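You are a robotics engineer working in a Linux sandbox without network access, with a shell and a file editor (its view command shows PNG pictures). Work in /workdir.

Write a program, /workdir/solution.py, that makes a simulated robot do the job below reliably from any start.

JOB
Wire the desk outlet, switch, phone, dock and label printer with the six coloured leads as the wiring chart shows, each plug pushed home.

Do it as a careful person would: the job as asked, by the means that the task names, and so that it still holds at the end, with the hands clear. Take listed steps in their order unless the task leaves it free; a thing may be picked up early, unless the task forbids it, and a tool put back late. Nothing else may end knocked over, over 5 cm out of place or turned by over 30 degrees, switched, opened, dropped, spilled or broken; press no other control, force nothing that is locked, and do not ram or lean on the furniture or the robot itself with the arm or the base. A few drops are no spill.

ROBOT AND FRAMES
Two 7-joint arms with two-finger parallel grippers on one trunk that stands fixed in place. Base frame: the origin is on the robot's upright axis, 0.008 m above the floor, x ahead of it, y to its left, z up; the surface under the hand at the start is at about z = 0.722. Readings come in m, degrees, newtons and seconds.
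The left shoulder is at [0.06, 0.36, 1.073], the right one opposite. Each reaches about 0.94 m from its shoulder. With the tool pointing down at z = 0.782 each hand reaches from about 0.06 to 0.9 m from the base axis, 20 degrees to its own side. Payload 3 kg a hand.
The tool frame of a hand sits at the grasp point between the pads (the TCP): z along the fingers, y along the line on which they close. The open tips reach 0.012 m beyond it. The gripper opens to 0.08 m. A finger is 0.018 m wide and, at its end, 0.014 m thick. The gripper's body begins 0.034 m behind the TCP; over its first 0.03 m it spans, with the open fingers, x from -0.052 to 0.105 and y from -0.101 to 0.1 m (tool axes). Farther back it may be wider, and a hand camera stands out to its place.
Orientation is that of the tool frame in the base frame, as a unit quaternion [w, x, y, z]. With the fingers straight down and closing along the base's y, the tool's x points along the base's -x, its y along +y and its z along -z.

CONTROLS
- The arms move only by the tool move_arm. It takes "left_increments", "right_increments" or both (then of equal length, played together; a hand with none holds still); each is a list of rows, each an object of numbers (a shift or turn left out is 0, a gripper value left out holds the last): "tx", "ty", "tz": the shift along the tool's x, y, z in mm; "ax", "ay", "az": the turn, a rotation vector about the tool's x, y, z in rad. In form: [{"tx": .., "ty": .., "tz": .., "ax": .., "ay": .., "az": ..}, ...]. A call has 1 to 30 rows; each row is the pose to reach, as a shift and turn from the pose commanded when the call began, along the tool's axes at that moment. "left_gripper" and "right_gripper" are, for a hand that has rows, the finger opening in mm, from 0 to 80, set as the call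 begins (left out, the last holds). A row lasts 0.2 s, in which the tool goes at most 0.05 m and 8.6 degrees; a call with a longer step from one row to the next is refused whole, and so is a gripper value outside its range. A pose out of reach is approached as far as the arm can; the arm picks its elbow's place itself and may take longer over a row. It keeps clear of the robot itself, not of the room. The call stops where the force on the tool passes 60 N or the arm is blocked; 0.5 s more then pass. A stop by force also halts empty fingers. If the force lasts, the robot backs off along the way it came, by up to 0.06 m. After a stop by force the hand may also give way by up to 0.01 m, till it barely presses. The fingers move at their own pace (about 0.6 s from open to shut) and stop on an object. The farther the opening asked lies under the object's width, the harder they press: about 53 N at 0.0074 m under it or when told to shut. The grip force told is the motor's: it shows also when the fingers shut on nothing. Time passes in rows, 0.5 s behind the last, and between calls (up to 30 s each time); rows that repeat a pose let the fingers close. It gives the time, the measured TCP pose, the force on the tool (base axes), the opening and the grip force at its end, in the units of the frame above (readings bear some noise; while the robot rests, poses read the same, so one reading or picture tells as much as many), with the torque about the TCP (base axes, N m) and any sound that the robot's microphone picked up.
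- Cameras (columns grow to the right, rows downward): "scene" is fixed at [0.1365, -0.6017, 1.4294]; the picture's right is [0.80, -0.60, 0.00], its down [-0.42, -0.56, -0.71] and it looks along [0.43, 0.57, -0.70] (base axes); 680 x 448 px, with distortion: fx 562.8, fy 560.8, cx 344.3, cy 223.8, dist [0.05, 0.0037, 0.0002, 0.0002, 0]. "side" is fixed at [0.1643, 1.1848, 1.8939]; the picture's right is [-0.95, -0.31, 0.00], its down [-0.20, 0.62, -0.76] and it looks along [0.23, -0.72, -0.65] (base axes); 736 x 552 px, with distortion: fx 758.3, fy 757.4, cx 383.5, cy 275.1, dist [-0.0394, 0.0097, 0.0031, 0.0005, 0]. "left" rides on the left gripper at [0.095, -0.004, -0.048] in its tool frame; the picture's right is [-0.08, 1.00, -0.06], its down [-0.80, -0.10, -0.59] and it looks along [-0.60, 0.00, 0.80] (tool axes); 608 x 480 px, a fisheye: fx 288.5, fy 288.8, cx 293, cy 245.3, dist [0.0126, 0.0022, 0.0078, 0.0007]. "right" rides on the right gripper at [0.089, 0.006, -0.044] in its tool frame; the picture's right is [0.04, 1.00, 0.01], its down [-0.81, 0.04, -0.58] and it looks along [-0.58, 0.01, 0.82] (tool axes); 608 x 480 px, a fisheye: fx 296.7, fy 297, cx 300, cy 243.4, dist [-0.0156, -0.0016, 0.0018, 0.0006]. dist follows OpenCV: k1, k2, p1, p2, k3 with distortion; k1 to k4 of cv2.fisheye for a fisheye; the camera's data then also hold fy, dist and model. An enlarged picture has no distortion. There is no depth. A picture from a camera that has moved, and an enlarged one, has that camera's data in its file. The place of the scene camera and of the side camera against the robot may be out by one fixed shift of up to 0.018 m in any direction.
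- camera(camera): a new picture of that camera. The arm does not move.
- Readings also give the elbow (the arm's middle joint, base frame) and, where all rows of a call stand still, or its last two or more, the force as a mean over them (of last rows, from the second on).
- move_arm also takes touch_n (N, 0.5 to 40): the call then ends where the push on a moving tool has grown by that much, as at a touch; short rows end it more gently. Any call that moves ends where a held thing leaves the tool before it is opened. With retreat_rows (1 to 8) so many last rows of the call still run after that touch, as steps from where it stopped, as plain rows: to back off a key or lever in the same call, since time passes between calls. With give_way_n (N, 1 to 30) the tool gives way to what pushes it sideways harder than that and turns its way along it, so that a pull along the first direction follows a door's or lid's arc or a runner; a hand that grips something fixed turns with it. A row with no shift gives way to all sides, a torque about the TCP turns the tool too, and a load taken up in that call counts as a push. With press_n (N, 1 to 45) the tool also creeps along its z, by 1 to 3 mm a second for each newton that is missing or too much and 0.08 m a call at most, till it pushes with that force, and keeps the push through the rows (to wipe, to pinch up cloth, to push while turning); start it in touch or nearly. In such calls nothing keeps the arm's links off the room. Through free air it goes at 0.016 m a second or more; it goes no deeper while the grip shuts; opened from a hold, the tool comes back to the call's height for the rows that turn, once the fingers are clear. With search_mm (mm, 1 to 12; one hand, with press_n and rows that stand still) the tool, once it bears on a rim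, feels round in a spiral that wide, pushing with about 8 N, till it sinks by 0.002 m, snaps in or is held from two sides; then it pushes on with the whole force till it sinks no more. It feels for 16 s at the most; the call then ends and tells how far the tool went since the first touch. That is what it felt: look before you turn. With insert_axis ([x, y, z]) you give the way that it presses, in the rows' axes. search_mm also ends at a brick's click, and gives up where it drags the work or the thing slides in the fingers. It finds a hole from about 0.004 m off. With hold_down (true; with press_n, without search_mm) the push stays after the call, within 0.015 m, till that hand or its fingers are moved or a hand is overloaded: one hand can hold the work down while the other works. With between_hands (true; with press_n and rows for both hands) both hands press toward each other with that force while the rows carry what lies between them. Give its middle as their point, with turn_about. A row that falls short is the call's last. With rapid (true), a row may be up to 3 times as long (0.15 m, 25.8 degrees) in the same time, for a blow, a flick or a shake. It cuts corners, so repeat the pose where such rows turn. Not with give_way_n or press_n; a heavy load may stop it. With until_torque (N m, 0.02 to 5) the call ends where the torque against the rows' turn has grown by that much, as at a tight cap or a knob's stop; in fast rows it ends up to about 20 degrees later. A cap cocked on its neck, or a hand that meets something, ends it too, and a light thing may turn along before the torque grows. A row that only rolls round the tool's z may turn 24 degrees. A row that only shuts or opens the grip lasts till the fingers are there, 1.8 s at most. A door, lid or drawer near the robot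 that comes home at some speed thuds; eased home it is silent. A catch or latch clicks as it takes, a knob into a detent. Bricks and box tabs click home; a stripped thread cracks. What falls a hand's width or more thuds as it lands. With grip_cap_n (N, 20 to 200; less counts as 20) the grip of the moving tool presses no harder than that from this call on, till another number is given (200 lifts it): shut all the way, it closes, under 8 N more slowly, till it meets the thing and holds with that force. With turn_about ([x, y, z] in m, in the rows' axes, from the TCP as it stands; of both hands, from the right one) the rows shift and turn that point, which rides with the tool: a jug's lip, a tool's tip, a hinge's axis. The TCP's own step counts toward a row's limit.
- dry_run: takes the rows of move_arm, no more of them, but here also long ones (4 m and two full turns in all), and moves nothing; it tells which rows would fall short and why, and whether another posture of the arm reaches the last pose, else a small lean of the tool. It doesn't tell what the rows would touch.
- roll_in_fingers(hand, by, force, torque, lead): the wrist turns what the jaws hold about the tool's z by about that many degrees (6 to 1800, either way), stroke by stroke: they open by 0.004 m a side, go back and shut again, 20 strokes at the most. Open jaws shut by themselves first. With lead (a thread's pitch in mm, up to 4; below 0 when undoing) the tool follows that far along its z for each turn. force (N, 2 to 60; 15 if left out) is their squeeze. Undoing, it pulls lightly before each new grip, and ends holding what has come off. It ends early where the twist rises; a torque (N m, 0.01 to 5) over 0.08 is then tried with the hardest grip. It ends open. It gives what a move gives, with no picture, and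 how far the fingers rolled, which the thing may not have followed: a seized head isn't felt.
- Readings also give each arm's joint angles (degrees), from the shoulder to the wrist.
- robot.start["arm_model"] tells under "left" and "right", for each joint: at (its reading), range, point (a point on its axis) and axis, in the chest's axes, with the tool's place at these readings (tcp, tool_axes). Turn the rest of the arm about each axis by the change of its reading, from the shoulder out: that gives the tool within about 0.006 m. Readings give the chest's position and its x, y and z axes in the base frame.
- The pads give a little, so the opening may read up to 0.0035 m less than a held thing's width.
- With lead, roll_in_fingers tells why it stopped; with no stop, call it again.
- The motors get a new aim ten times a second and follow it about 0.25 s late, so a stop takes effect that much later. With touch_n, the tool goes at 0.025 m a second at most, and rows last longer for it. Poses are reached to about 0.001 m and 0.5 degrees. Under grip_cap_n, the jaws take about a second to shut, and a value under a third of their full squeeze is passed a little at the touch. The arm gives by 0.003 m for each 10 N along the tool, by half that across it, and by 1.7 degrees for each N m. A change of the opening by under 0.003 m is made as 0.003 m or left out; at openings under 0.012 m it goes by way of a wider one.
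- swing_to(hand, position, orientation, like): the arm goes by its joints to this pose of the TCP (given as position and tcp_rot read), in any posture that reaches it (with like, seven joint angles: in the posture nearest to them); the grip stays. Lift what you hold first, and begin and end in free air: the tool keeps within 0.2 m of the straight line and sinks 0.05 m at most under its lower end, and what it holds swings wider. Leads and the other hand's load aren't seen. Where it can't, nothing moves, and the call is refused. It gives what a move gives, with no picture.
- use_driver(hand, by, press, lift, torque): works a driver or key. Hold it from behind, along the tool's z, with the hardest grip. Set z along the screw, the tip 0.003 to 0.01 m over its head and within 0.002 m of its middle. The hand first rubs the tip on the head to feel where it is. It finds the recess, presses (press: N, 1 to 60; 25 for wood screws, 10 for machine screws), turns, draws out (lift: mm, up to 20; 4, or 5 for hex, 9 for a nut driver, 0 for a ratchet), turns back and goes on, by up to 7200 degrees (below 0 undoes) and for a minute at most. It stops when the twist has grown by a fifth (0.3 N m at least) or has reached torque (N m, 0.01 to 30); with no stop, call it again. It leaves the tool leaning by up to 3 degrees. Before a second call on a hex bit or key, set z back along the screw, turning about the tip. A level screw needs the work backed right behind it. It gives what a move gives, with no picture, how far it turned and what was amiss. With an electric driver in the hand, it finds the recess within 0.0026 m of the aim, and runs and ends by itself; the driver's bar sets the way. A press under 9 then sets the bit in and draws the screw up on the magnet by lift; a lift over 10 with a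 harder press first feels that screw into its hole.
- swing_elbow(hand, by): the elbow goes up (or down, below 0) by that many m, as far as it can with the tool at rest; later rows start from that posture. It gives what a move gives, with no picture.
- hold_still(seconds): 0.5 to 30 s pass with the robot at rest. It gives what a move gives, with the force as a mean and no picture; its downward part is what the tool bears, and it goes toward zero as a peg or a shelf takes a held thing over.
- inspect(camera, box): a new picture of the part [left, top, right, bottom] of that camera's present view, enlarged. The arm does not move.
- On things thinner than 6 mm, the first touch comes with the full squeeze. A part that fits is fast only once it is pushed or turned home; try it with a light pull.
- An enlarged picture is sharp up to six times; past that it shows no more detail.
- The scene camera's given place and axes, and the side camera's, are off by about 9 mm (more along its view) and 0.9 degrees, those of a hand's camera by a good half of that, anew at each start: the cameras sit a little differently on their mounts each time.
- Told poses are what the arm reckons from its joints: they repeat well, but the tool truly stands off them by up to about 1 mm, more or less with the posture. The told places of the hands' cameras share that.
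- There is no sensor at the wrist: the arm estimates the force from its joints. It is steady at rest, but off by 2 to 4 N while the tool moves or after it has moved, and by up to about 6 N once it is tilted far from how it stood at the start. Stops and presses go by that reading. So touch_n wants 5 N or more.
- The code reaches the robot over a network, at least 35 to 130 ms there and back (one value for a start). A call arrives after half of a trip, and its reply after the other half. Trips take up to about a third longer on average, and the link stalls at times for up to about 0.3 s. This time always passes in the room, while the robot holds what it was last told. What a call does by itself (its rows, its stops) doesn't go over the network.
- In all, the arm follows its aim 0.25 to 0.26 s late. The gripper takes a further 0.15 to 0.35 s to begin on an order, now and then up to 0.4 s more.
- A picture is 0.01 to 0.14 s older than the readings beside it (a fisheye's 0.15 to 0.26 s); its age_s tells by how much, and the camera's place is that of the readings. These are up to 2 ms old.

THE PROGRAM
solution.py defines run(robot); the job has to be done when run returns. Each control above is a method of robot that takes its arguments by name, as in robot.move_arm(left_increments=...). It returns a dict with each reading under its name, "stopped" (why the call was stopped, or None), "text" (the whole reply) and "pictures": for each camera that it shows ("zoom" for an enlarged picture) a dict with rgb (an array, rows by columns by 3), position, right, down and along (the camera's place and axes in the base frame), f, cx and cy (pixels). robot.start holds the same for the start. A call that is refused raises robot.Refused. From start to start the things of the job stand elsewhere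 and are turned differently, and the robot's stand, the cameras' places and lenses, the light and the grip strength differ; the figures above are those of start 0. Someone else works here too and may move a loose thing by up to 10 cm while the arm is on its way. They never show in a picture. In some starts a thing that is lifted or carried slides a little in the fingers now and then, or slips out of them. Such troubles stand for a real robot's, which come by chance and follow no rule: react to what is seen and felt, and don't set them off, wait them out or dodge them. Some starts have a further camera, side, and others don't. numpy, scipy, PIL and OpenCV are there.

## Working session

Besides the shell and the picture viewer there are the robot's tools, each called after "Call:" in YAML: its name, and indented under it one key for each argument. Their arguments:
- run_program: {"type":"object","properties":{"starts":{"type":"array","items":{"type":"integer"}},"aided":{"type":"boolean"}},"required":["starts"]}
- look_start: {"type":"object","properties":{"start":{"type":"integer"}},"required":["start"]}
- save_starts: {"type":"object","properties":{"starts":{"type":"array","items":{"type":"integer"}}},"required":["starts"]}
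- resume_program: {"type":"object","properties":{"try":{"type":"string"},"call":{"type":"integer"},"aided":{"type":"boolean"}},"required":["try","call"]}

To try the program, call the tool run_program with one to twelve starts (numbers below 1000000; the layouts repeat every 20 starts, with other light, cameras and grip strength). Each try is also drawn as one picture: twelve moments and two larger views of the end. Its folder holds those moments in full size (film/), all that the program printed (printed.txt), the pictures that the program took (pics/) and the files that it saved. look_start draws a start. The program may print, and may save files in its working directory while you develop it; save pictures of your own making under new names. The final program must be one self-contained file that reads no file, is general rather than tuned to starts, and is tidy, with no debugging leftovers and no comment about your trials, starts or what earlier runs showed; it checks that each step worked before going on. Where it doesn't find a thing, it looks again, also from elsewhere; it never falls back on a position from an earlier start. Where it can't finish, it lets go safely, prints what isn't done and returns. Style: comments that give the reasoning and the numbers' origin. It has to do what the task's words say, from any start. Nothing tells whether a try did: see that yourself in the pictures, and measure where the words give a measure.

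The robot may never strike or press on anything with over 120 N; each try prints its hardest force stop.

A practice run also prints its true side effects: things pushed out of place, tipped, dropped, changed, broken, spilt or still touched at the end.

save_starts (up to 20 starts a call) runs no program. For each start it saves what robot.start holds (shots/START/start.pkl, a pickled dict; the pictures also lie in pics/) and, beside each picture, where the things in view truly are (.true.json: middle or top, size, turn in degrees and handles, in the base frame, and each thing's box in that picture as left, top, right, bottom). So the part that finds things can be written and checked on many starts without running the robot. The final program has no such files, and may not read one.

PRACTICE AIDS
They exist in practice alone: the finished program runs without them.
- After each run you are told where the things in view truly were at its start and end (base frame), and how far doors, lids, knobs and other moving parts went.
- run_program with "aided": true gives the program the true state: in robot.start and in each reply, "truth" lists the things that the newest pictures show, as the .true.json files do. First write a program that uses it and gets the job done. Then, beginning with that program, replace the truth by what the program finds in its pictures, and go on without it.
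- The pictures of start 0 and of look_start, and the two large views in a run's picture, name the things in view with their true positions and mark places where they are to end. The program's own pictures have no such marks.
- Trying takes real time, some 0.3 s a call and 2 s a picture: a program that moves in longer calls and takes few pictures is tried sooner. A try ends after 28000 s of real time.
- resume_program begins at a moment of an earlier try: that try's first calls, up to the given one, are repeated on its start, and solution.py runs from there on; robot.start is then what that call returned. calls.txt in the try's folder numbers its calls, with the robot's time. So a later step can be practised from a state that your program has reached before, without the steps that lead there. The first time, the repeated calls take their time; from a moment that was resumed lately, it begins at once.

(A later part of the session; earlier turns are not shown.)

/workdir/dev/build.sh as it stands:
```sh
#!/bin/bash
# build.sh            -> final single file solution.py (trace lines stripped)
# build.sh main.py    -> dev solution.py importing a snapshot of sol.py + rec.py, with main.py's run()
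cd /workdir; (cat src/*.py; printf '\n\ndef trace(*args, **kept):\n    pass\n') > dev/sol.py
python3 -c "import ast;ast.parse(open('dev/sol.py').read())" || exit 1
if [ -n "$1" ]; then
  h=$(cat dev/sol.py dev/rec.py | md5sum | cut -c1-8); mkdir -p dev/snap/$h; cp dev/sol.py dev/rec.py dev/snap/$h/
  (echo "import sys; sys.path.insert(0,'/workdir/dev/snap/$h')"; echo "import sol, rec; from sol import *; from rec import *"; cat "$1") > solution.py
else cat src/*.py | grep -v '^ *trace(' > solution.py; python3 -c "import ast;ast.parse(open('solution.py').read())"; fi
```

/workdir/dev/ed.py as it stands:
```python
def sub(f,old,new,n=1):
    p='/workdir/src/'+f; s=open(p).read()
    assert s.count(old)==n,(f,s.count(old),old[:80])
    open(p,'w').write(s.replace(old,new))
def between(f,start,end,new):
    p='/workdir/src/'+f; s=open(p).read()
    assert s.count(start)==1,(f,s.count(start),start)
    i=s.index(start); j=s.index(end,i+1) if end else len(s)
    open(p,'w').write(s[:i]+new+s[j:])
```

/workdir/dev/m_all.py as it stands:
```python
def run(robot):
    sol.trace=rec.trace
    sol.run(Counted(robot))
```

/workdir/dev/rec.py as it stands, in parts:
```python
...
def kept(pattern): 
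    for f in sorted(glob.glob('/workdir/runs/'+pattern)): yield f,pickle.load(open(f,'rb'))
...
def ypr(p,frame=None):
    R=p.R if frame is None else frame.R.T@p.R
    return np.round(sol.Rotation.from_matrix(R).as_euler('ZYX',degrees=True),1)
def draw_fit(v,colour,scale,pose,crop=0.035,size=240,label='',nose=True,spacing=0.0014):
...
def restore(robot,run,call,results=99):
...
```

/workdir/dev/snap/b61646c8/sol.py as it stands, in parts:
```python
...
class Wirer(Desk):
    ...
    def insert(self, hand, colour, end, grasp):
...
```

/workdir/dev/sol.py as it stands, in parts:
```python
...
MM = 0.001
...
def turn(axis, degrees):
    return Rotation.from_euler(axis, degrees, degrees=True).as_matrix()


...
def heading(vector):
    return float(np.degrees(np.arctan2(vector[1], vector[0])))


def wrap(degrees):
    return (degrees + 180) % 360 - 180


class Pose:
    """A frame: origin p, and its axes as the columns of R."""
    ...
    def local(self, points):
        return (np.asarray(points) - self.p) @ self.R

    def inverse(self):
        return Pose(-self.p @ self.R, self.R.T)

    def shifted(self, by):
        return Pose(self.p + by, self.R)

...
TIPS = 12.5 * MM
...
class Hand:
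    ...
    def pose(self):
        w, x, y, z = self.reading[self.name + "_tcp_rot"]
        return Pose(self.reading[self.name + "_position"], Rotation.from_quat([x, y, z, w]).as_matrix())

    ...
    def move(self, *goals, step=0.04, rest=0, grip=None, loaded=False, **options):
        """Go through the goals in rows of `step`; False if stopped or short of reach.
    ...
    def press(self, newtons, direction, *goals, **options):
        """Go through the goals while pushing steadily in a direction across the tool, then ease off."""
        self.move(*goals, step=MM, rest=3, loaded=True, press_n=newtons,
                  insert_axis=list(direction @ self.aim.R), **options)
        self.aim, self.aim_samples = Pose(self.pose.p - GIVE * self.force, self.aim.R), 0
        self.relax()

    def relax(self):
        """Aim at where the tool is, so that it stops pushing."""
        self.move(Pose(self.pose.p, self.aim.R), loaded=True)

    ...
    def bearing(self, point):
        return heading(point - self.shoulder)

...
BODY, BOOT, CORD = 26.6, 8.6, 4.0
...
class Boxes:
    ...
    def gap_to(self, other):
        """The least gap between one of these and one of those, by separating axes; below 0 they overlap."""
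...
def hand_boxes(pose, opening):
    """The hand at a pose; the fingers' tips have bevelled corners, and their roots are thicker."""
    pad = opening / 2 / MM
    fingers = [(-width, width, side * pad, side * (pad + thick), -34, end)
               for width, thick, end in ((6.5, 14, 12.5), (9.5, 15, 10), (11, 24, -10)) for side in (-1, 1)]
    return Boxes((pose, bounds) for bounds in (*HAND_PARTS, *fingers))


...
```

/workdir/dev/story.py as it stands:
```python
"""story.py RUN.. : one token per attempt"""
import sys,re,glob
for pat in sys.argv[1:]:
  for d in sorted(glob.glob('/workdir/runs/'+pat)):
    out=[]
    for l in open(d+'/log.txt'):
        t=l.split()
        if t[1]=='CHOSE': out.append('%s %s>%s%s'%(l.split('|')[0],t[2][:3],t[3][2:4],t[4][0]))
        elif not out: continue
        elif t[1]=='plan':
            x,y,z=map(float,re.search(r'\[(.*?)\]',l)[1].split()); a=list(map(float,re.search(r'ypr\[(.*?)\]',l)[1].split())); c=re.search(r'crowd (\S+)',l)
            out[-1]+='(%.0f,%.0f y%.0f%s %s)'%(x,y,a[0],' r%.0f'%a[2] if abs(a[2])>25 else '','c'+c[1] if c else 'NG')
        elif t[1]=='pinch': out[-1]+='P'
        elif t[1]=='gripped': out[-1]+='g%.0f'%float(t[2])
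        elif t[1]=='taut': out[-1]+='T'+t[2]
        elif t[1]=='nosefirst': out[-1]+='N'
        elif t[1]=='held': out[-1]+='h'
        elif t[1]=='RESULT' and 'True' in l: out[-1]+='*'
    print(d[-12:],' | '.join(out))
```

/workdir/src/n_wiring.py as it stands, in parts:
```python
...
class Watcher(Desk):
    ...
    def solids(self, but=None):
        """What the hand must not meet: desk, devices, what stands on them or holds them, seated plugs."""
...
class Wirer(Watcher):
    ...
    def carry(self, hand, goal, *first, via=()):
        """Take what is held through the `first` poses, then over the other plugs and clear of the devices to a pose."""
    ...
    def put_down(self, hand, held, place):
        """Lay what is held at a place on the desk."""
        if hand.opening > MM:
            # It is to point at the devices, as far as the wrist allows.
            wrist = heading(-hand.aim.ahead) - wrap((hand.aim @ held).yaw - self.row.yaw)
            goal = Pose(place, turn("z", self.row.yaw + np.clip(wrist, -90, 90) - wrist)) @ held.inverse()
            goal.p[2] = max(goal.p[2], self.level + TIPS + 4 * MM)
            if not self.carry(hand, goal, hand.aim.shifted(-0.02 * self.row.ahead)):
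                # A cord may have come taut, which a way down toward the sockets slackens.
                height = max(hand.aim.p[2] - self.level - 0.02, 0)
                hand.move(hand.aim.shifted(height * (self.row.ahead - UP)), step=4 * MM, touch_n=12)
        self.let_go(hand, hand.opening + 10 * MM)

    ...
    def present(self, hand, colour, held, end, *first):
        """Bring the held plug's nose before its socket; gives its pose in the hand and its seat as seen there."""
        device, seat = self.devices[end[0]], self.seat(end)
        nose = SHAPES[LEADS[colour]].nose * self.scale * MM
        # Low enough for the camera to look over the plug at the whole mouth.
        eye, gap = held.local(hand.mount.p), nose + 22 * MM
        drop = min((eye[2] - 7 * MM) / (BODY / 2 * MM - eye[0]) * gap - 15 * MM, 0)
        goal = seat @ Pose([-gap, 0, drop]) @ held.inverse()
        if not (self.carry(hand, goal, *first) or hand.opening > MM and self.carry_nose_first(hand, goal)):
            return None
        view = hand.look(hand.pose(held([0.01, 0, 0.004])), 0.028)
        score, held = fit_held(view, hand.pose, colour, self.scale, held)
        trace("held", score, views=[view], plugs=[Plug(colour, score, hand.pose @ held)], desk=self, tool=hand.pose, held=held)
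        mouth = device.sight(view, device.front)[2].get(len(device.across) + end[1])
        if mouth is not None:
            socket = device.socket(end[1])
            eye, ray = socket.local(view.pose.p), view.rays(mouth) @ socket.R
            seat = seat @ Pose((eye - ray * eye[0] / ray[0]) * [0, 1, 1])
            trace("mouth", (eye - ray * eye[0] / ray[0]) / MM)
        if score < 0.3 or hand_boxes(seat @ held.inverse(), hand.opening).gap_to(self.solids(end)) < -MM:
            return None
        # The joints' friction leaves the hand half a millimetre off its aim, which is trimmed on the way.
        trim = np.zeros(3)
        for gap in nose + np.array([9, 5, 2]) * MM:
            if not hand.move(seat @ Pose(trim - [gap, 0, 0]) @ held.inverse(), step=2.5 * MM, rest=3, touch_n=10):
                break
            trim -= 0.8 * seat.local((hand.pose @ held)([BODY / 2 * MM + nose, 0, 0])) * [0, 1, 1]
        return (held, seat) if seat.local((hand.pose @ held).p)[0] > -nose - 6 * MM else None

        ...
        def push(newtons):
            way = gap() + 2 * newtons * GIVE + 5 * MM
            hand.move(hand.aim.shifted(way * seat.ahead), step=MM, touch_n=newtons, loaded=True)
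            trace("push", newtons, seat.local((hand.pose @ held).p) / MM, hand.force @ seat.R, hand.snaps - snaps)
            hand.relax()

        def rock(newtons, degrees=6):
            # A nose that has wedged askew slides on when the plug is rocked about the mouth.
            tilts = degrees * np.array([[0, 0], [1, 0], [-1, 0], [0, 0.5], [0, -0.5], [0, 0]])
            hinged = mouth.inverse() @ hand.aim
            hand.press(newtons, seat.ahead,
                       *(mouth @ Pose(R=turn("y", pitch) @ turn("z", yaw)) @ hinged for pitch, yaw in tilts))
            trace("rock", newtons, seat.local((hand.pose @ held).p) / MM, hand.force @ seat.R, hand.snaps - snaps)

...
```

```bash
cd /workdir && python3 dev/story.py '039_*' 2>&1 | tail; python3 dev/t21.py '039_*' 2>&1 | sed '/====/,$d' | tail -12; grep -E "push|search|rock" runs/039_start237/log.txt | cut -c1-80
```

```text
039_start237 186 yel>SW1Pg2 | 217 yel>SW1(-162,151 y139 r90 NG) | 224 yel>SW1(-163,150 y141 r86 NG)Pg2 | 248 yel>SW1(-103,-73 y-171 NG) | 255 yel>SW1(-103,-73 y-171 NG)Pg2 | 279 yel>SW1(-132,-14 y148 NG) | 286 yel>SW1(-132,-14 y148 NG)Pg3 | 309 yel>SW1(-206,6 y136 NG) | 316 yel>SW1(-206,6 y137 NG)Pg3 | 339 yel>SW1(-169,-12 y135 NG) | 346 yel>SW1(-169,-12 y135 NG)Pg2 | 369 yel>SW1(-139,-12 y128 NG)Pg2 | 396 yel>SW1(-163,-3 y105 NG)Pg2 | 420 yel>SW1(-123,12 y81 c0.0)g14h* | 461 bla>SW0 | 475 whi>PR0(-124,-348 y1 c0.0)g16h* | 517 gre>DO1(-55,-125 y3 c0.0)g10h* | 562 blu>SW2(-123,-172 y9 c4.6) | 568 red>PH2(-126,-432 y25 c0.0)g14h* | 611 whi>DO2(-50,-239 y15 c1.8)g16h | 646 whi>DO2(-99,-373 y-18 c0.0)g16h* | 686 blu>SW2(-117,-209 y-4 c4.7) | 692 bla>OU1(-137,92 y-8 c3.6) | 702 bla>SW0Pg2 | 726 bla>SW0(-188,34 y-5 c0.0)g11h | 765 bla>SW0(-134,36 y-2 c0.0)g11h | 803 bla>SW0(-90,55 y4 c0.0)g11h*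 | 845 bla>OU1(-101,157 y42 c0.0)g11h* | 889 blu>SW2(-117,-209 y-4 c4.7)Pg2 | 914 blu>SW2(-186,-1 y36 c0.0)g14h* | 953 red>DO0(-86,-403 y-27 c0.0)g14h* | 990 gre>PH1(-130,-124 y74 c0.0)g10h* | 1034 blu>PH0(-133,-227 y-60 c1.2)g14h*
yellow 1 searched 0 failed 0 first [-6.3 -0.5  0. ] [0. 0. 0.] last [ 0.  -0.2 -0.2] [0. 0. 0.]
white 2 searched 0 failed 0 first [-3.8   0.2  -0.35] [2.1  0.   0.25] last [ 1.95  0.3  -0.85] [2.05 0.1  0.45]
green 2 searched 0 failed 0 first [-7.05 -0.45  0.2 ] [0.65 0.55 0.2 ] last [ 1.2 -0.9 -0.3] [0.5 1.  0.3]
red 2 searched 0 failed 0 first [-6.35  0.4   0.1 ] [0.15 0.1  0.2 ] last [-0.8  0.3  0. ] [0.1 0.1 0.1]
black 4 searched 4 failed 2 first [-8.18 -0.15 -0.65] [0.73 0.09 0.34] last [-0.05  0.3   0.1 ] [0.05 0.4  0.3 ]
blue 2 searched 0 failed 0 first [-6.75 -0.05  0.45] [0.45 0.25 0.05] last [-0.6  0.1  0.3] [0.1 0.1 0.1]
237 ('SWITCH', p18[-9.0, -0.1, -0.8] s20[-9.9, 5.1, 2.6]
237 ('SWITCH', p18[-8.4, -0.1, -0.2] s20[-9.0, 5.6, 4.1]
237 ('SWITCH', p18[-8.3, -0.1, -1.1] s20[-6.0, -0.4, 0.7] r25[-0.1, -0.1, 0.4]
237 ('OUTLET', p18[-7.0, -0.3, -0.5] s20[-5.4, 1.0, 0.0] r25[-0.0, 0.7, -0.2]
440|756s push 18 [-6.3 -0.5 -0.0] [-4.1 1.2 -0.7] 0 
442|760s push 28 [-5.3 -0.3 -0.1] [-5.4 0.5 -0.4] 0 
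445|772s rock 30 [-0.2 -0.1 -0.1] [-14.4 1.7 1.4] 1 
447|779s rock 25 [-0.0 -0.2 -0.2] [-14.0 1.7 0.5] 1 
498|892s push 18 [-5.9 0.2 -0.1] [-1.3 -0.0 1.1] 0 
500|899s push 28 [0.0 0.4 0.1] [-3.7 0.6 3.8] 1 
503|908s rock 25 [-0.1 0.4 -0.4] [-11.9 -1.6 2.6] 1 
541|1012s push 18 [-6.4 0.1 0.0] [-0.3 -0.1 -0.8] 0 
543|1018s push 28 [-4.2 0.5 0.0] [-1.4 0.6 -0.1] 0 
546|1029s rock 30 [0.5 0.2 -0.3] [-13.5 0.1 0.6] 1 
548|1036s rock 25 [0.7 0.1 -0.6] [-12.6 1.1 -1.2] 1 
592|1180s push 18 [-6.5 0.5 -0.1] [-0.3 -0.4 1.6] 0 
594|1187s push 28 [-0.7 0.3 0.3] [-4.1 -2.1 5.0] 1 
597|1196s rock 25 [-0.7 0.2 0.1] [-11.8 -1.6 2.7] 1 
667|1449s push 18 [-1.7 0.2 -0.6] [-0.1 0.7 0.0] 0 
669|1458s push 28 [3.5 0.5 -0.8] [-4.1 -0.1 0.2] 1 
672|1468s rock 25 [4.0 0.2 -1.3] [-14.8 -1.0 1.4] 1 
746|1636s push 18 [-9.0 -0.1 -0.8] [-3.4 2.8 -0.1] 0 
749|1648s search 20 [-9.9 5.1 2.6] [-1.0 2.0 -0.8] 0 
784|1728s push 18 [-8.4 -0.1 -0.2] [-3.6 1.0 -2.7] 0 
787|1739s search 20 [-9.0 5.6 4.1] [1.8 -0.6 -3.5] 0 
822|1815s push 18 [-8.3 -0.1 -1.1] [-4.1 0.8 0.2] 0 
825|1827s search 20 [-6.0 -0.4 0.7] [0.7 2.0 -1.2] 0 
826|1831s push 28 [-5.2 -0.3 0.6] [-6.9 2.2 1.7] 0 
829|1841s rock 30 [-0.1 -0.2 0.4] [-15.7 3.1 -0.2] 1 
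831|1846s rock 25 [-0.1 -0.1 0.4] [-14.9 1.6 1.3] 1 
866|1921s push 18 [-7.0 -0.3 -0.5] [-2.2 1.9 -1.1] 0 
869|1934s search 20 [-5.4 1.0 0.0] [-0.9 2.7 -1.7] 0 
870|1937s push 28 [-4.3 1.0 0.0] [-4.8 2.4 1.2] 0 
873|1947s rock 30 [-0.1 0.8 -0.1] [-14.6 -0.5 1.0] 1 
875|1953s rock 25 [-0.0 0.7 -0.2] [-12.1 -0.8 -1.3] 1 
934|2136s push 18 [-6.3 -0.3 0.4] [-1.5 0.3 -2.2] 0 
936|2143s push 28 [-0.7 -0.1 0.4] [-1.9 2.8 -3.3] 1 
939|2153s rock 25 [-0.7 -0.0 0.2] [-13.3 0.2 0.6] 1 
971|2238s push 18 [-6.2 0.3 0.3] [-0.7 1.1 1.2] 0 
973|2245s push 28 [-0.7 0.6 0.2] [-4.2 -1.8 3.9] 1 
976|2253s rock 25 [-0.9 0.4 -0.1] [-12.3 -0.8 5.6] 1 
1013|2342s push 18 [-7.7 -1.0 0.4] [3.9 0.4 -1.8] 0 
1015|2351s push 28 [-3.0 -1.7 0.3] [0.4 0.5 -0.3] 0 
1018|2364s rock 30 [1.1 -1.8 0.5] [-16.4 0.8 0.7] 1 
1020|2372s rock 25 [1.7 -1.9 0.0] [-15.0 0.9 -2.0] 1 
1057|2488s push 18 [-7.2 0.2 0.5] [-0.9 0.4 1.4] 0 
1059|2498s push 28 [-0.9 0.2 0.5] [-3.9 2.2 0.4] 1 
1062|2508s rock 25 [-0.5 0.2 0.4] [-13.7 0.2 -0.4] 1 
```

View /workdir/runs/039_start237/film.png

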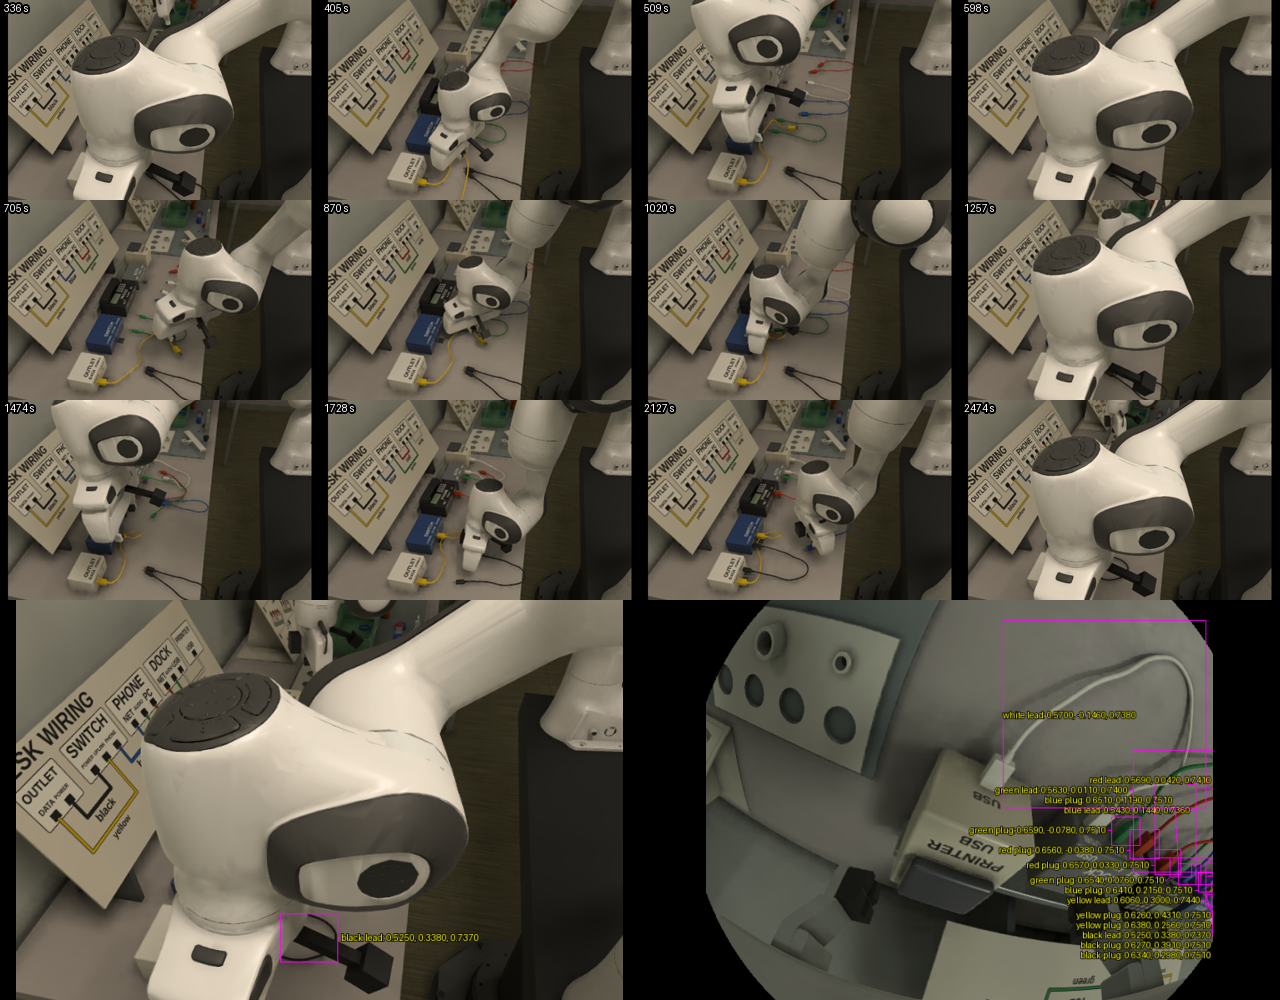

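```bash
cd /workdir; awk -F'|' '$1>=726 && $1<=750' runs/039_start237/log.txt | cut -c1-170; awk '$1>=741 && $1<=747' runs/039_start237/moves.txt | cut -c1-120; sed -n '1,3p' runs/039_start237/calls.txt | cut -c1-100; grep -E '^ *(74[0-8]|56[5-9]|57[0-3])\b' runs/039_start237/calls.txt | cut -c1-110
```

```text
726|1585s scan #94 blu0.69[-117,-209,7] blu0.56[-110,-216,7] red0.75[-79,-415,7] red0.45[-194,-309,7] gre0.71[-94,-140,7] gre0.57[-173,-240,7] gre0.50[-152,-212,7] bla0.8
726|1585s CHOSE black ('SWITCH', 0) 
733|1598s study #95 bla0.71[-188,34,6] bla0.68[-155,109,5]
733|1598s plan black ('SWITCH', 0) left [-187.6 33.6 5.7] False #96 ypr[-5.1 0.2 -3.5] cost 0.5 crowd 0.0 lean 8 grip[-3.0 -0.5 8.6] open 25 stance[-5.1 0.2 -3.5]
736|1603s hover 0.74 [1.4 -0.3 -0.5] #97
738|1606s gripped 11.10 12.20 [1.3 1.6 -1.2] 
742|1625s fits 0.51 [0.2 -0.3 0.5 0.3 0.1 0.0] 0.53 [1.0 -0.2 0.2 0.8 -0.5 -0.0] 
742|1625s held 0.51 #98
742|1625s mouth [0.0 -0.2 0.5] 
746|1636s push 18 [-9.0 -0.1 -0.8] [-3.4 2.8 -0.1] 0 
749|1648s search 20 [-9.9 5.1 2.6] [-1.0 2.0 -0.8] 0 
741 left 6 {'touch_n': 11.416705426566217} [0.6002, 0.2954, 0.7532] [-0.9, -0.2, -0.9] 0.0111 56.3 [14.6, 33.5, -7.3, 13
743 left 9 {'touch_n': 10.0} [0.6133, 0.2965, 0.7593] [-0.5, 2.0, -1.5] 0.0111 56.0 [7.3, 33.5, -1.0, 128.5, -4.9, 9.8, 
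744 left 5 {'touch_n': 10.0} [0.6176, 0.297, 0.7586] [-0.8, 2.5, -0.4] 0.0111 56.0 [7.1, 33.9, -1.0, 127.6, -4.9, 10.2, 
745 left 5 {'touch_n': 10.0} [0.6203, 0.2968, 0.7586] [-0.9, 3.9, -0.5] 0.0111 56.3 [7.1, 34.2, -0.9, 127.0, -4.9, 10.6,
746 left 21 {'touch_n': 18.0} [0.622, 0.297, 0.7583] [-3.6, 2.6, -0.1] 0.0111 55.9 [6.8, 34.4, -0.7, 126.3, -4.7, 11.9, 
747 left 1 {} [0.6219, 0.297, 0.7584] [-3.9, 1.9, -1.0] 0.0111 55.8 [7.1, 34.4, -1.0, 126.5, -4.9, 11.4, 14.5] []
1 1.1 s hold_still
2 1.1 s camera
3 1.2 s camera
565 1292.5 s move_arm
566 1292.5 s inspect
567 1295.3 s move_arm
568 1295.4 s inspect
569 1302.5 s move_arm
570 1307.0 s move_arm
571 1307.1 s inspect
572 1309.7 s move_arm
573 1309.7 s inspect
740 1698.9 s move_arm
741 1700.7 s move_arm
742 1700.8 s inspect
743 1703.6 s move_arm
744 1705.2 s move_arm
745 1706.7 s move_arm
746 1709.4 s move_arm
747 1710.2 s move_arm
748 1717.8 s move_arm
```

```bash
cd /workdir && python3 - <<'E' 2>&1 | tail -20
import sys; sys.path.insert(0,'/workdir/dev')
from rec import *
from sol import *
ims=[]
for f,k in kept('039_start237/keep/*held*'):
    p=k['plugs'][0]
    if p.colour!='black': continue
    v=k['views'][0]; d=k['desk']
    v.rgb=(255*(v.rgb/255.)**0.5).astype(np.uint8)
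    ims.append(np.vstack([draw_fit(v,'black',d.scale,p.pose,0.03,420,f[-12:],spacing=s) for s in (0.0014,1)])); print(f[-12:],ypr(p.pose,d.row),k['held'].p*1000)
cv2.imwrite('v/a.png',np.hstack(ims[:3]))
E
cat > dev/m_exp3.py <<'E'
def run(robot):
    w=restore(robot,'039_start237',742)
    k=next(kept('039_start237/keep/098_*'))[1]; held=k['held']; hand=w.left
    seat=w.seat(('SWITCH',0))@Pose([0,-0.2*MM,0.5*MM]); nose=9*w.scale*MM
    for dy,dz in [(0,0),(0,1),(0,2),(0,-1),(0,-2),(1,0),(2,0),(-1,0),(-2,0),(0,.5),(1,1),(-1,1),(0,3),(2,1),(-2,1),(0,0)]:
        trim=np.zeros(3); s=seat@Pose([0,dy*MM,dz*MM])
        for gap in nose+np.array([9,5,2])*MM:
            hand.move(s@Pose(trim-[gap,0,0])@held.inverse(),step=2.5*MM,rest=3,touch_n=15)
            e=s.local((hand.pose@held)([BODY/2*MM+nose,0,0])); trim-=0.8*e*[0,1,1]
        a=seat.local((hand.pose@held)([BODY/2*MM+nose,0,0]))/MM
        hand.move(hand.aim.shifted(0.009*seat.ahead),step=0.7*MM,touch_n=9,loaded=True)
        print(dy,dz,'nose before',a[1:].round(1),'after',(seat.local((hand.pose@held).p)/MM).round(1),hand.force)
        hand.move(hand.aim.shifted(-0.009*seat.ahead),step=2*MM,loaded=True)
E
dev/build.sh dev/m_exp3.py
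```

```text
098_held.pkl [-0.   0.1  3.7] [-2.1579 -0.289   8.806 ]
104_held.pkl [-0.4  0.1  0.1] [-2.2288  0.1353  8.8432]
110_held.pkl [0.3 0.5 0.6] [-2.6548 -0.0252  9.191 ]
116_held.pkl [0.1 0.3 2.7] [-2.4203  0.1348  8.946 ]
```

View /workdir/v/a.png

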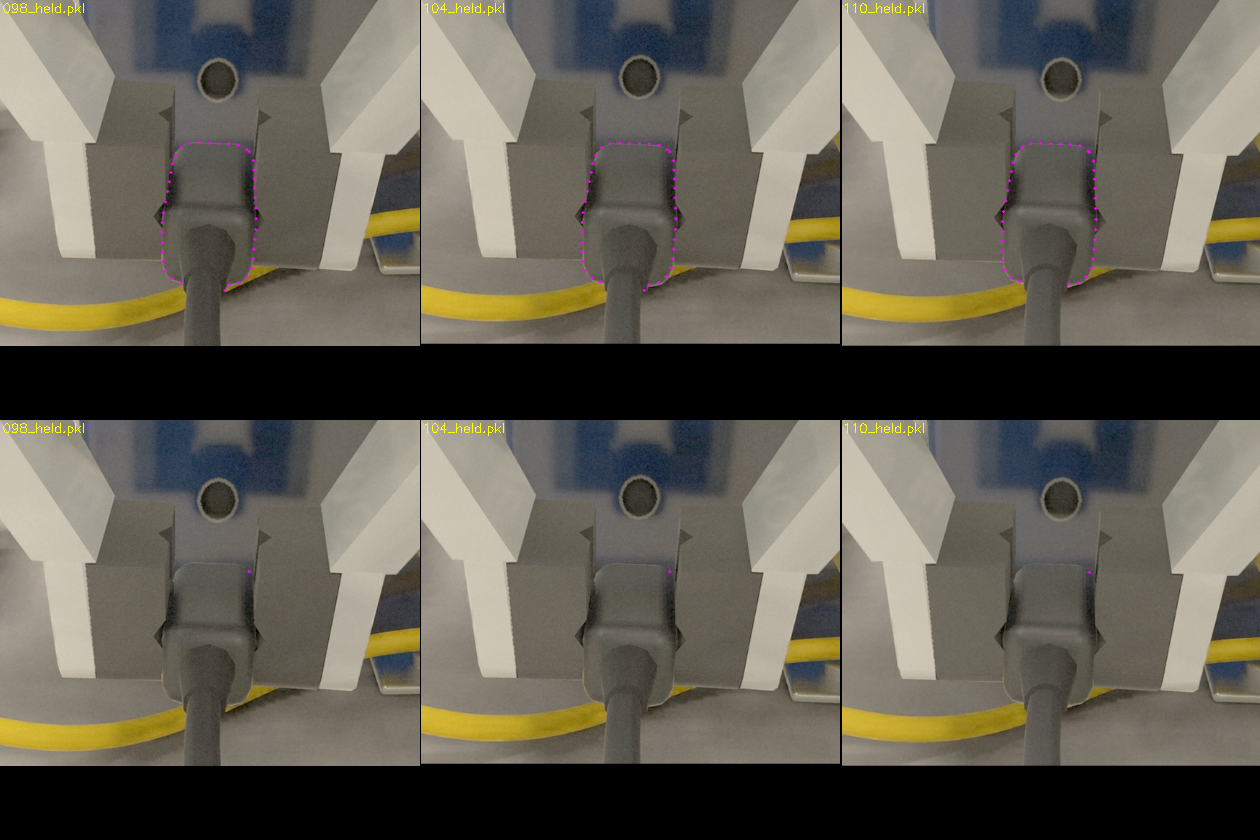

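Call:
resume_program:
  try: "039_start237"
  call: 742

```text
start 237: the program ran to its end; ended at 1840 s after 83 calls; force stops 0; side effects: hd black lead b is still touched; picture: runs/040_start237/film.png
truly, at the start (base frame, m): yellow lead middle [0.406, 0.33, 0.73]; yellow plug middle [0.459, 0.265, 0.729], turned -150.0 degrees; yellow plug middle [0.52, 0.287, 0.73], turned -119.0 degrees; black lead middle [0.402, 0.373, 0.726]; black plug middle [0.503, 0.361, 0.728], turned -112.0 degrees; black plug middle [0.508, 0.34, 0.728], turned -94.0 degrees; blue lead middle [0.439, 0.03, 0.726]; blue plug middle [0.526, 0.097, 0.729], turned -74.0 degrees; blue plug middle [0.561, 0.027, 0.729], turned -78.0 degrees; green lead middle [0.497, 0.18, 0.727]; green plug middle [0.606, 0.208, 0.728], turned -90.0 degrees; green plug middle [0.605, 0.148, 0.728], turned -90.0 degrees; red lead middle [0.452, -0.258, 0.726]; red plug middle [0.553, -0.18, 0.729], turned -61.0 degrees; red plug middle [0.533, -0.242, 0.729], turned -26.0 degrees; white lead middle [0.446, -0.053, 0.727]
truly, at the end (base frame, m): yellow lead middle [0.6, 0.299, 0.744]; yellow plug middle [0.626, 0.431, 0.751], turned -84.0 degrees; yellow plug middle [0.638, 0.256, 0.751], turned 94.0 degrees; black lead middle [0.491, 0.29, 0.731]; black plug middle [0.532, 0.397, 0.728], turned -43.0 degrees; black plug middle [0.618, 0.297, 0.751], turned -87.0 degrees; blue lead middle [0.444, 0.019, 0.726]; blue plug middle [0.548, 0.041, 0.729], turned -90.0 degrees; blue plug middle [0.554, 0.025, 0.729], turned -77.0 degrees; green lead middle [0.53, -0.033, 0.733]; green plug middle [0.565, 0.114, 0.728], turned -26.0 degrees; green plug middle [0.659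, -0.078, 0.751], turned -86.0 degrees; red lead middle [0.531, -0.039, 0.736]; red plug middle [0.654, 0.035, 0.751], turned -87.0 degrees; red plug middle [0.6, -0.161, 0.73], turned -107.0 degrees; white lead middle [0.566, -0.157, 0.737]
0 0 nose before [-0.7  0.5] after [-8.8 -0.3 -0.8] [-2.9  1.2 -1. ]
0 1 nose before [0.2 0.8] after [-8.6  0.  -0.2] [-3.8  1.4 -1.5]
0 2 nose before [0.1 1.2] after [-8.5 -0.2  0.7] [-3.   1.  -0.8]
0 -1 nose before [ 0.2 -1.5] after [-9.1 -0.1 -1.4] [-1.1  1.8 -2.1]
0 -2 nose before [-0.1 -2.1] after [-9.4  0.  -2.3] [-1.5  1.1 -2.7]
1 0 nose before [0.5 0.4] after [-9.   1.  -0.5] [-3.   2.3 -0.9]
2 0 nose before [1.1 0.6] after [-8.9  0.5 -0.2] [-1.4  0.4 -0.9]
-1 0 nose before [-0.4  0.1] after [-8.8 -0.8 -1.1] [-2.8  1.1  0. ]
-2 0 nose before [-1.8 -0.7] after [-9.  -1.6 -0.8] [-3.5  0.8 -1.5]
0 0.5 nose before [-0.2  0.7] after [-8.7 -0.  -0.5] [-3.5  2.3 -1.7]
1 1 nose before [0.8 1.2] after [-8.7  0.3  0.3] [-2.7  0.4 -3.2]
-1 1 nose before [-0.6  1. ] after [-8.7 -0.5  0.3] [-4.1  0.7 -3.4]
0 3 nose before [-0.3  2.7] after [-9.1 -0.4  1.7] [-3.5  1.6 -0.2]
2 1 nose before [1.7 1.1] after [-9.   1.   0.7] [-4.2  2.9 -1. ]
-2 1 nose before [-2.2  1.4] after [-8.9 -1.4  0.5] [-1.2  0.1 -2.1]
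0 0 nose before [ 0.5 -0. ] after [-8.7 -0.  -0.5] [-3.4  0.7 -0.9]
```

```bash
cd /workdir && cat > dev/m_exp3.py <<'E'
def run(robot):
    w=restore(robot,'039_start237',742)
    k=next(kept('039_start237/keep/098_*'))[1]; held=k['held']; hand=w.left
    seat=w.seat(('SWITCH',0))@Pose([0,-0.2*MM,0.5*MM]); nose=9*w.scale*MM
    mouth=seat@Pose([BODY/2*w.scale*MM,0,0])
    def at(): return (seat.local((hand.pose@held).p)/MM).round(1)
    for dy,dz in [(0,0),(0,.7),(0,1.4),(0,2.1),(0,-.7),(1,.7),(-1,.7),(0,0),(0,.7),(0,1.4)]:
        trim=np.zeros(3); s=seat@Pose([0,dy*MM,dz*MM])
        for gap in nose+np.array([9,5,2])*MM:
            hand.move(s@Pose(trim-[gap,0,0])@held.inverse(),step=2.5*MM,rest=3,touch_n=15)
            e=s.local((hand.pose@held)([BODY/2*MM+nose,0,0])); trim-=0.8*e*[0,1,1]
        a=seat.local((hand.pose@held)([BODY/2*MM+nose,0,0]))/MM
        hand.move(hand.aim.shifted(0.02*seat.ahead),step=MM,touch_n=18,loaded=True); b=at(); hand.relax(); c=''
        if b[0]<-6.4:
            hinged=mouth.inverse()@hand.aim
            hand.press(16,seat.ahead,*(mouth@Pose(R=turn('y',p)@turn('z',y))@hinged for p,y in 6*np.array([[0,0],[1,0],[-1,0],[0,.5],[0,-.5],[0,0]]))); c=at()
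        print(dy,dz,'nose before',a[1:].round(1),'push',b,'rock',c,hand.snaps)
        hand.move(hand.aim.shifted(-0.02*seat.ahead),step=1.5*MM,loaded=True)
        for _ in range(2): hand.move(rest=2)
E
dev/build.sh dev/m_exp3.py
```

```text
(no output)
```

Call:
resume_program:
  try: "039_start237"
  call: 742

```text
start 237: the program ran to its end; ended at 1887 s after 99 calls; force stops 0; side effects: hd black lead b is still touched; picture: runs/041_start237/film.png
truly, at the start (base frame, m): yellow lead middle [0.406, 0.33, 0.73]; yellow plug middle [0.459, 0.265, 0.729], turned -150.0 degrees; yellow plug middle [0.52, 0.287, 0.73], turned -119.0 degrees; black lead middle [0.402, 0.373, 0.726]; black plug middle [0.503, 0.361, 0.728], turned -112.0 degrees; black plug middle [0.508, 0.34, 0.728], turned -94.0 degrees; blue lead middle [0.439, 0.03, 0.726]; blue plug middle [0.526, 0.097, 0.729], turned -74.0 degrees; blue plug middle [0.561, 0.027, 0.729], turned -78.0 degrees; green lead middle [0.497, 0.18, 0.727]; green plug middle [0.606, 0.208, 0.728], turned -90.0 degrees; green plug middle [0.605, 0.148, 0.728], turned -90.0 degrees; red lead middle [0.452, -0.258, 0.726]; red plug middle [0.553, -0.18, 0.729], turned -61.0 degrees; red plug middle [0.533, -0.242, 0.729], turned -26.0 degrees; white lead middle [0.446, -0.053, 0.727]
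truly, at the end (base frame, m): yellow lead middle [0.6, 0.299, 0.744]; yellow plug middle [0.626, 0.431, 0.751], turned -84.0 degrees; yellow plug middle [0.638, 0.256, 0.751], turned 94.0 degrees; black lead middle [0.487, 0.297, 0.731]; black plug middle [0.536, 0.404, 0.728], turned -45.0 degrees; black plug middle [0.612, 0.297, 0.751], turned -86.0 degrees; blue lead middle [0.444, 0.019, 0.726]; blue plug middle [0.548, 0.041, 0.729], turned -90.0 degrees; blue plug middle [0.554, 0.025, 0.729], turned -77.0 degrees; green lead middle [0.53, -0.033, 0.733]; green plug middle [0.565, 0.114, 0.728], turned -26.0 degrees; green plug middle [0.659, -0.078, 0.751], turned -86.0 degrees; red lead middle [0.531, -0.039, 0.736]; red plug middle [0.654, 0.035, 0.751], turned -87.0 degrees; red plug middle [0.6, -0.161, 0.73], turned -107.0 degrees; white lead middle [0.566, -0.157, 0.737]
0 0 nose before [-0.1 -0.2] push [-9.1  0.2 -0.8] rock [-8.1  0.1 -0.5] 0
0 0.7 nose before [0.4 1.1] push [-6.9 -0.4  0.4] rock [-5.3 -0.2  0.1] 0
0 1.4 nose before [-0.4  1.2] push [-8.8 -0.2 -0.3] rock [-5.5 -0.4  0.2] 0
0 2.1 nose before [-1.1  2.3] push [-6.1 -0.2  0.2] rock  0
0 -0.7 nose before [ 0.2 -0.5] push [-8.7  0.1 -1. ] rock [-7.8 -0.2 -0.5] 0
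1 0.7 nose before [1.1 0.4] push [-6.6 -0.1  0.1] rock [-5.2 -0.3  0.1] 0
-1 0.7 nose before [-0.7  0.7] push [-6.  -0.2  0.3] rock  0
0 0 nose before [-0.6  0.3] push [-9.  -0.3 -0.3] rock [-5.4 -0.3 -0. ] 0
0 0.7 nose before [-0.2  0.1] push [-8.7 -0.2 -0.8] rock [-7.1  0.  -0.4] 0
0 1.4 nose before [0.3 1.4] push [-8.4 -0.2 -0.3] rock [-5.6 -0.3 -0.1] 0
```

```bash
cd /workdir && cat > /tmp/e.py <<'E'
import sys; sys.path.insert(0,'/workdir/dev')
from ed import *
between('n_wiring.py',"        # The joints' friction leaves the hand half a millimetre off its aim, which","        return (held, seat) if seat.local",'''        # A push tips the hand and lowers the nose, so that one that starts low jams and one that starts high slips in.
        high, trim = seat @ Pose([0, 0, 0.6 * MM]), np.zeros(3)
        for gap in nose + np.array([9, 5, 2]) * MM:
            if not hand.move(high @ Pose(trim - [gap, 0, 0]) @ held.inverse(), step=2.5 * MM, rest=3, touch_n=10):
                break
            # The joints' friction leaves the hand half a millimetre off its aim, which is trimmed on the way.
            trim -= 0.8 * high.local((hand.pose @ held)([BODY / 2 * MM + nose, 0, 0])) * [0, 1, 1]
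''')
sub('n_wiring.py','''        push(18)
''','''        push(18)
        if gap() > 0.72 * nose:
            rock(18)
''')
between('n_wiring.py',"            # It is to point at the devices, as far","            if not self.carry(hand, goal, hand.aim.shifted(-0.02",'''            # It is to point at the devices, as far as the wrist allows, and leave the hand room before them.
            wrist = heading(-hand.aim.ahead) - wrap((hand.aim @ held).yaw - self.row.yaw) - hand.bearing(place)
            goal = Pose(place, turn("z", self.row.yaw + np.clip(wrist, -110, 95) - wrist)) @ held.inverse()
            goal.p[2] = max(goal.p[2], self.level + TIPS + 4 * MM)
            goal = max((goal.shifted(-back * self.row.ahead) for back in (0, 0.02, 0.04)),
                       key=lambda pose: min(hand_boxes(pose, 0.03).gap_to(self.solids()), 2 * MM))
''')
E
python3 /tmp/e.py && dev/build.sh && python3 dev/lint.py 2>&1 | tail; awk 'length>120' solution.py; grep -n "def reaches" -A3 solution.py
```

```text
unused top ['run']
unread attrs set()
undefined in persist {'trouble'}
        """Bring back a plug that hangs off the desk: take its cord at the edge, and swing that round its seated mate."""
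328:    def reaches(self, pose):
329-        """The wrist turns up to 119 degrees to the left of the arm's bearing, and farther to the right."""
330-        return self.stretch(pose) < 0.705 and -120 < wrap(heading(-pose.ahead) - self.bearing(pose.p)) < 105
331-
```

```bash
cd /workdir && python3 - <<'E'
import sys; sys.path.insert(0,'/workdir/dev')
from ed import *
sub('n_wiring.py','take its cord at the edge, and swing that round its seated mate."""','take its cord at the edge and swing that round its mate."""')
E
dev/build.sh && awk 'length>120' solution.py; cp solution.py dev/final_042.py; grep -c "0.6 \* MM\]), np.zeros" solution.py; grep -n "rock(18)" solution.py; sed -n '/def put_down/,/def take_cord/p' solution.py; dev/build.sh dev/m_all.py
```

```text
1
1640:            rock(18)
    def put_down(self, hand, held, place):
        """Lay what is held at a place on the desk."""
        if hand.opening > MM:
            # It is to point at the devices, as far as the wrist allows, and leave the hand room before them.
            wrist = heading(-hand.aim.ahead) - wrap((hand.aim @ held).yaw - self.row.yaw) - hand.bearing(place)
            goal = Pose(place, turn("z", self.row.yaw + np.clip(wrist, -110, 95) - wrist)) @ held.inverse()
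            goal.p[2] = max(goal.p[2], self.level + TIPS + 4 * MM)
            goal = max((goal.shifted(-back * self.row.ahead) for back in (0, 0.02, 0.04)),
                       key=lambda pose: min(hand_boxes(pose, 0.03).gap_to(self.solids()), 2 * MM))
            if not self.carry(hand, goal, hand.aim.shifted(-0.02 * self.row.ahead)):
                # A cord may have come taut, which a way down toward the sockets slackens.
                height = max(hand.aim.p[2] - self.level - 0.02, 0)
                hand.move(hand.aim.shifted(height * (self.row.ahead - UP)), step=4 * MM, touch_n=12)
        self.let_go(hand, hand.opening + 10 * MM)

    def take_cord(self, hand, pinch, cord):
```

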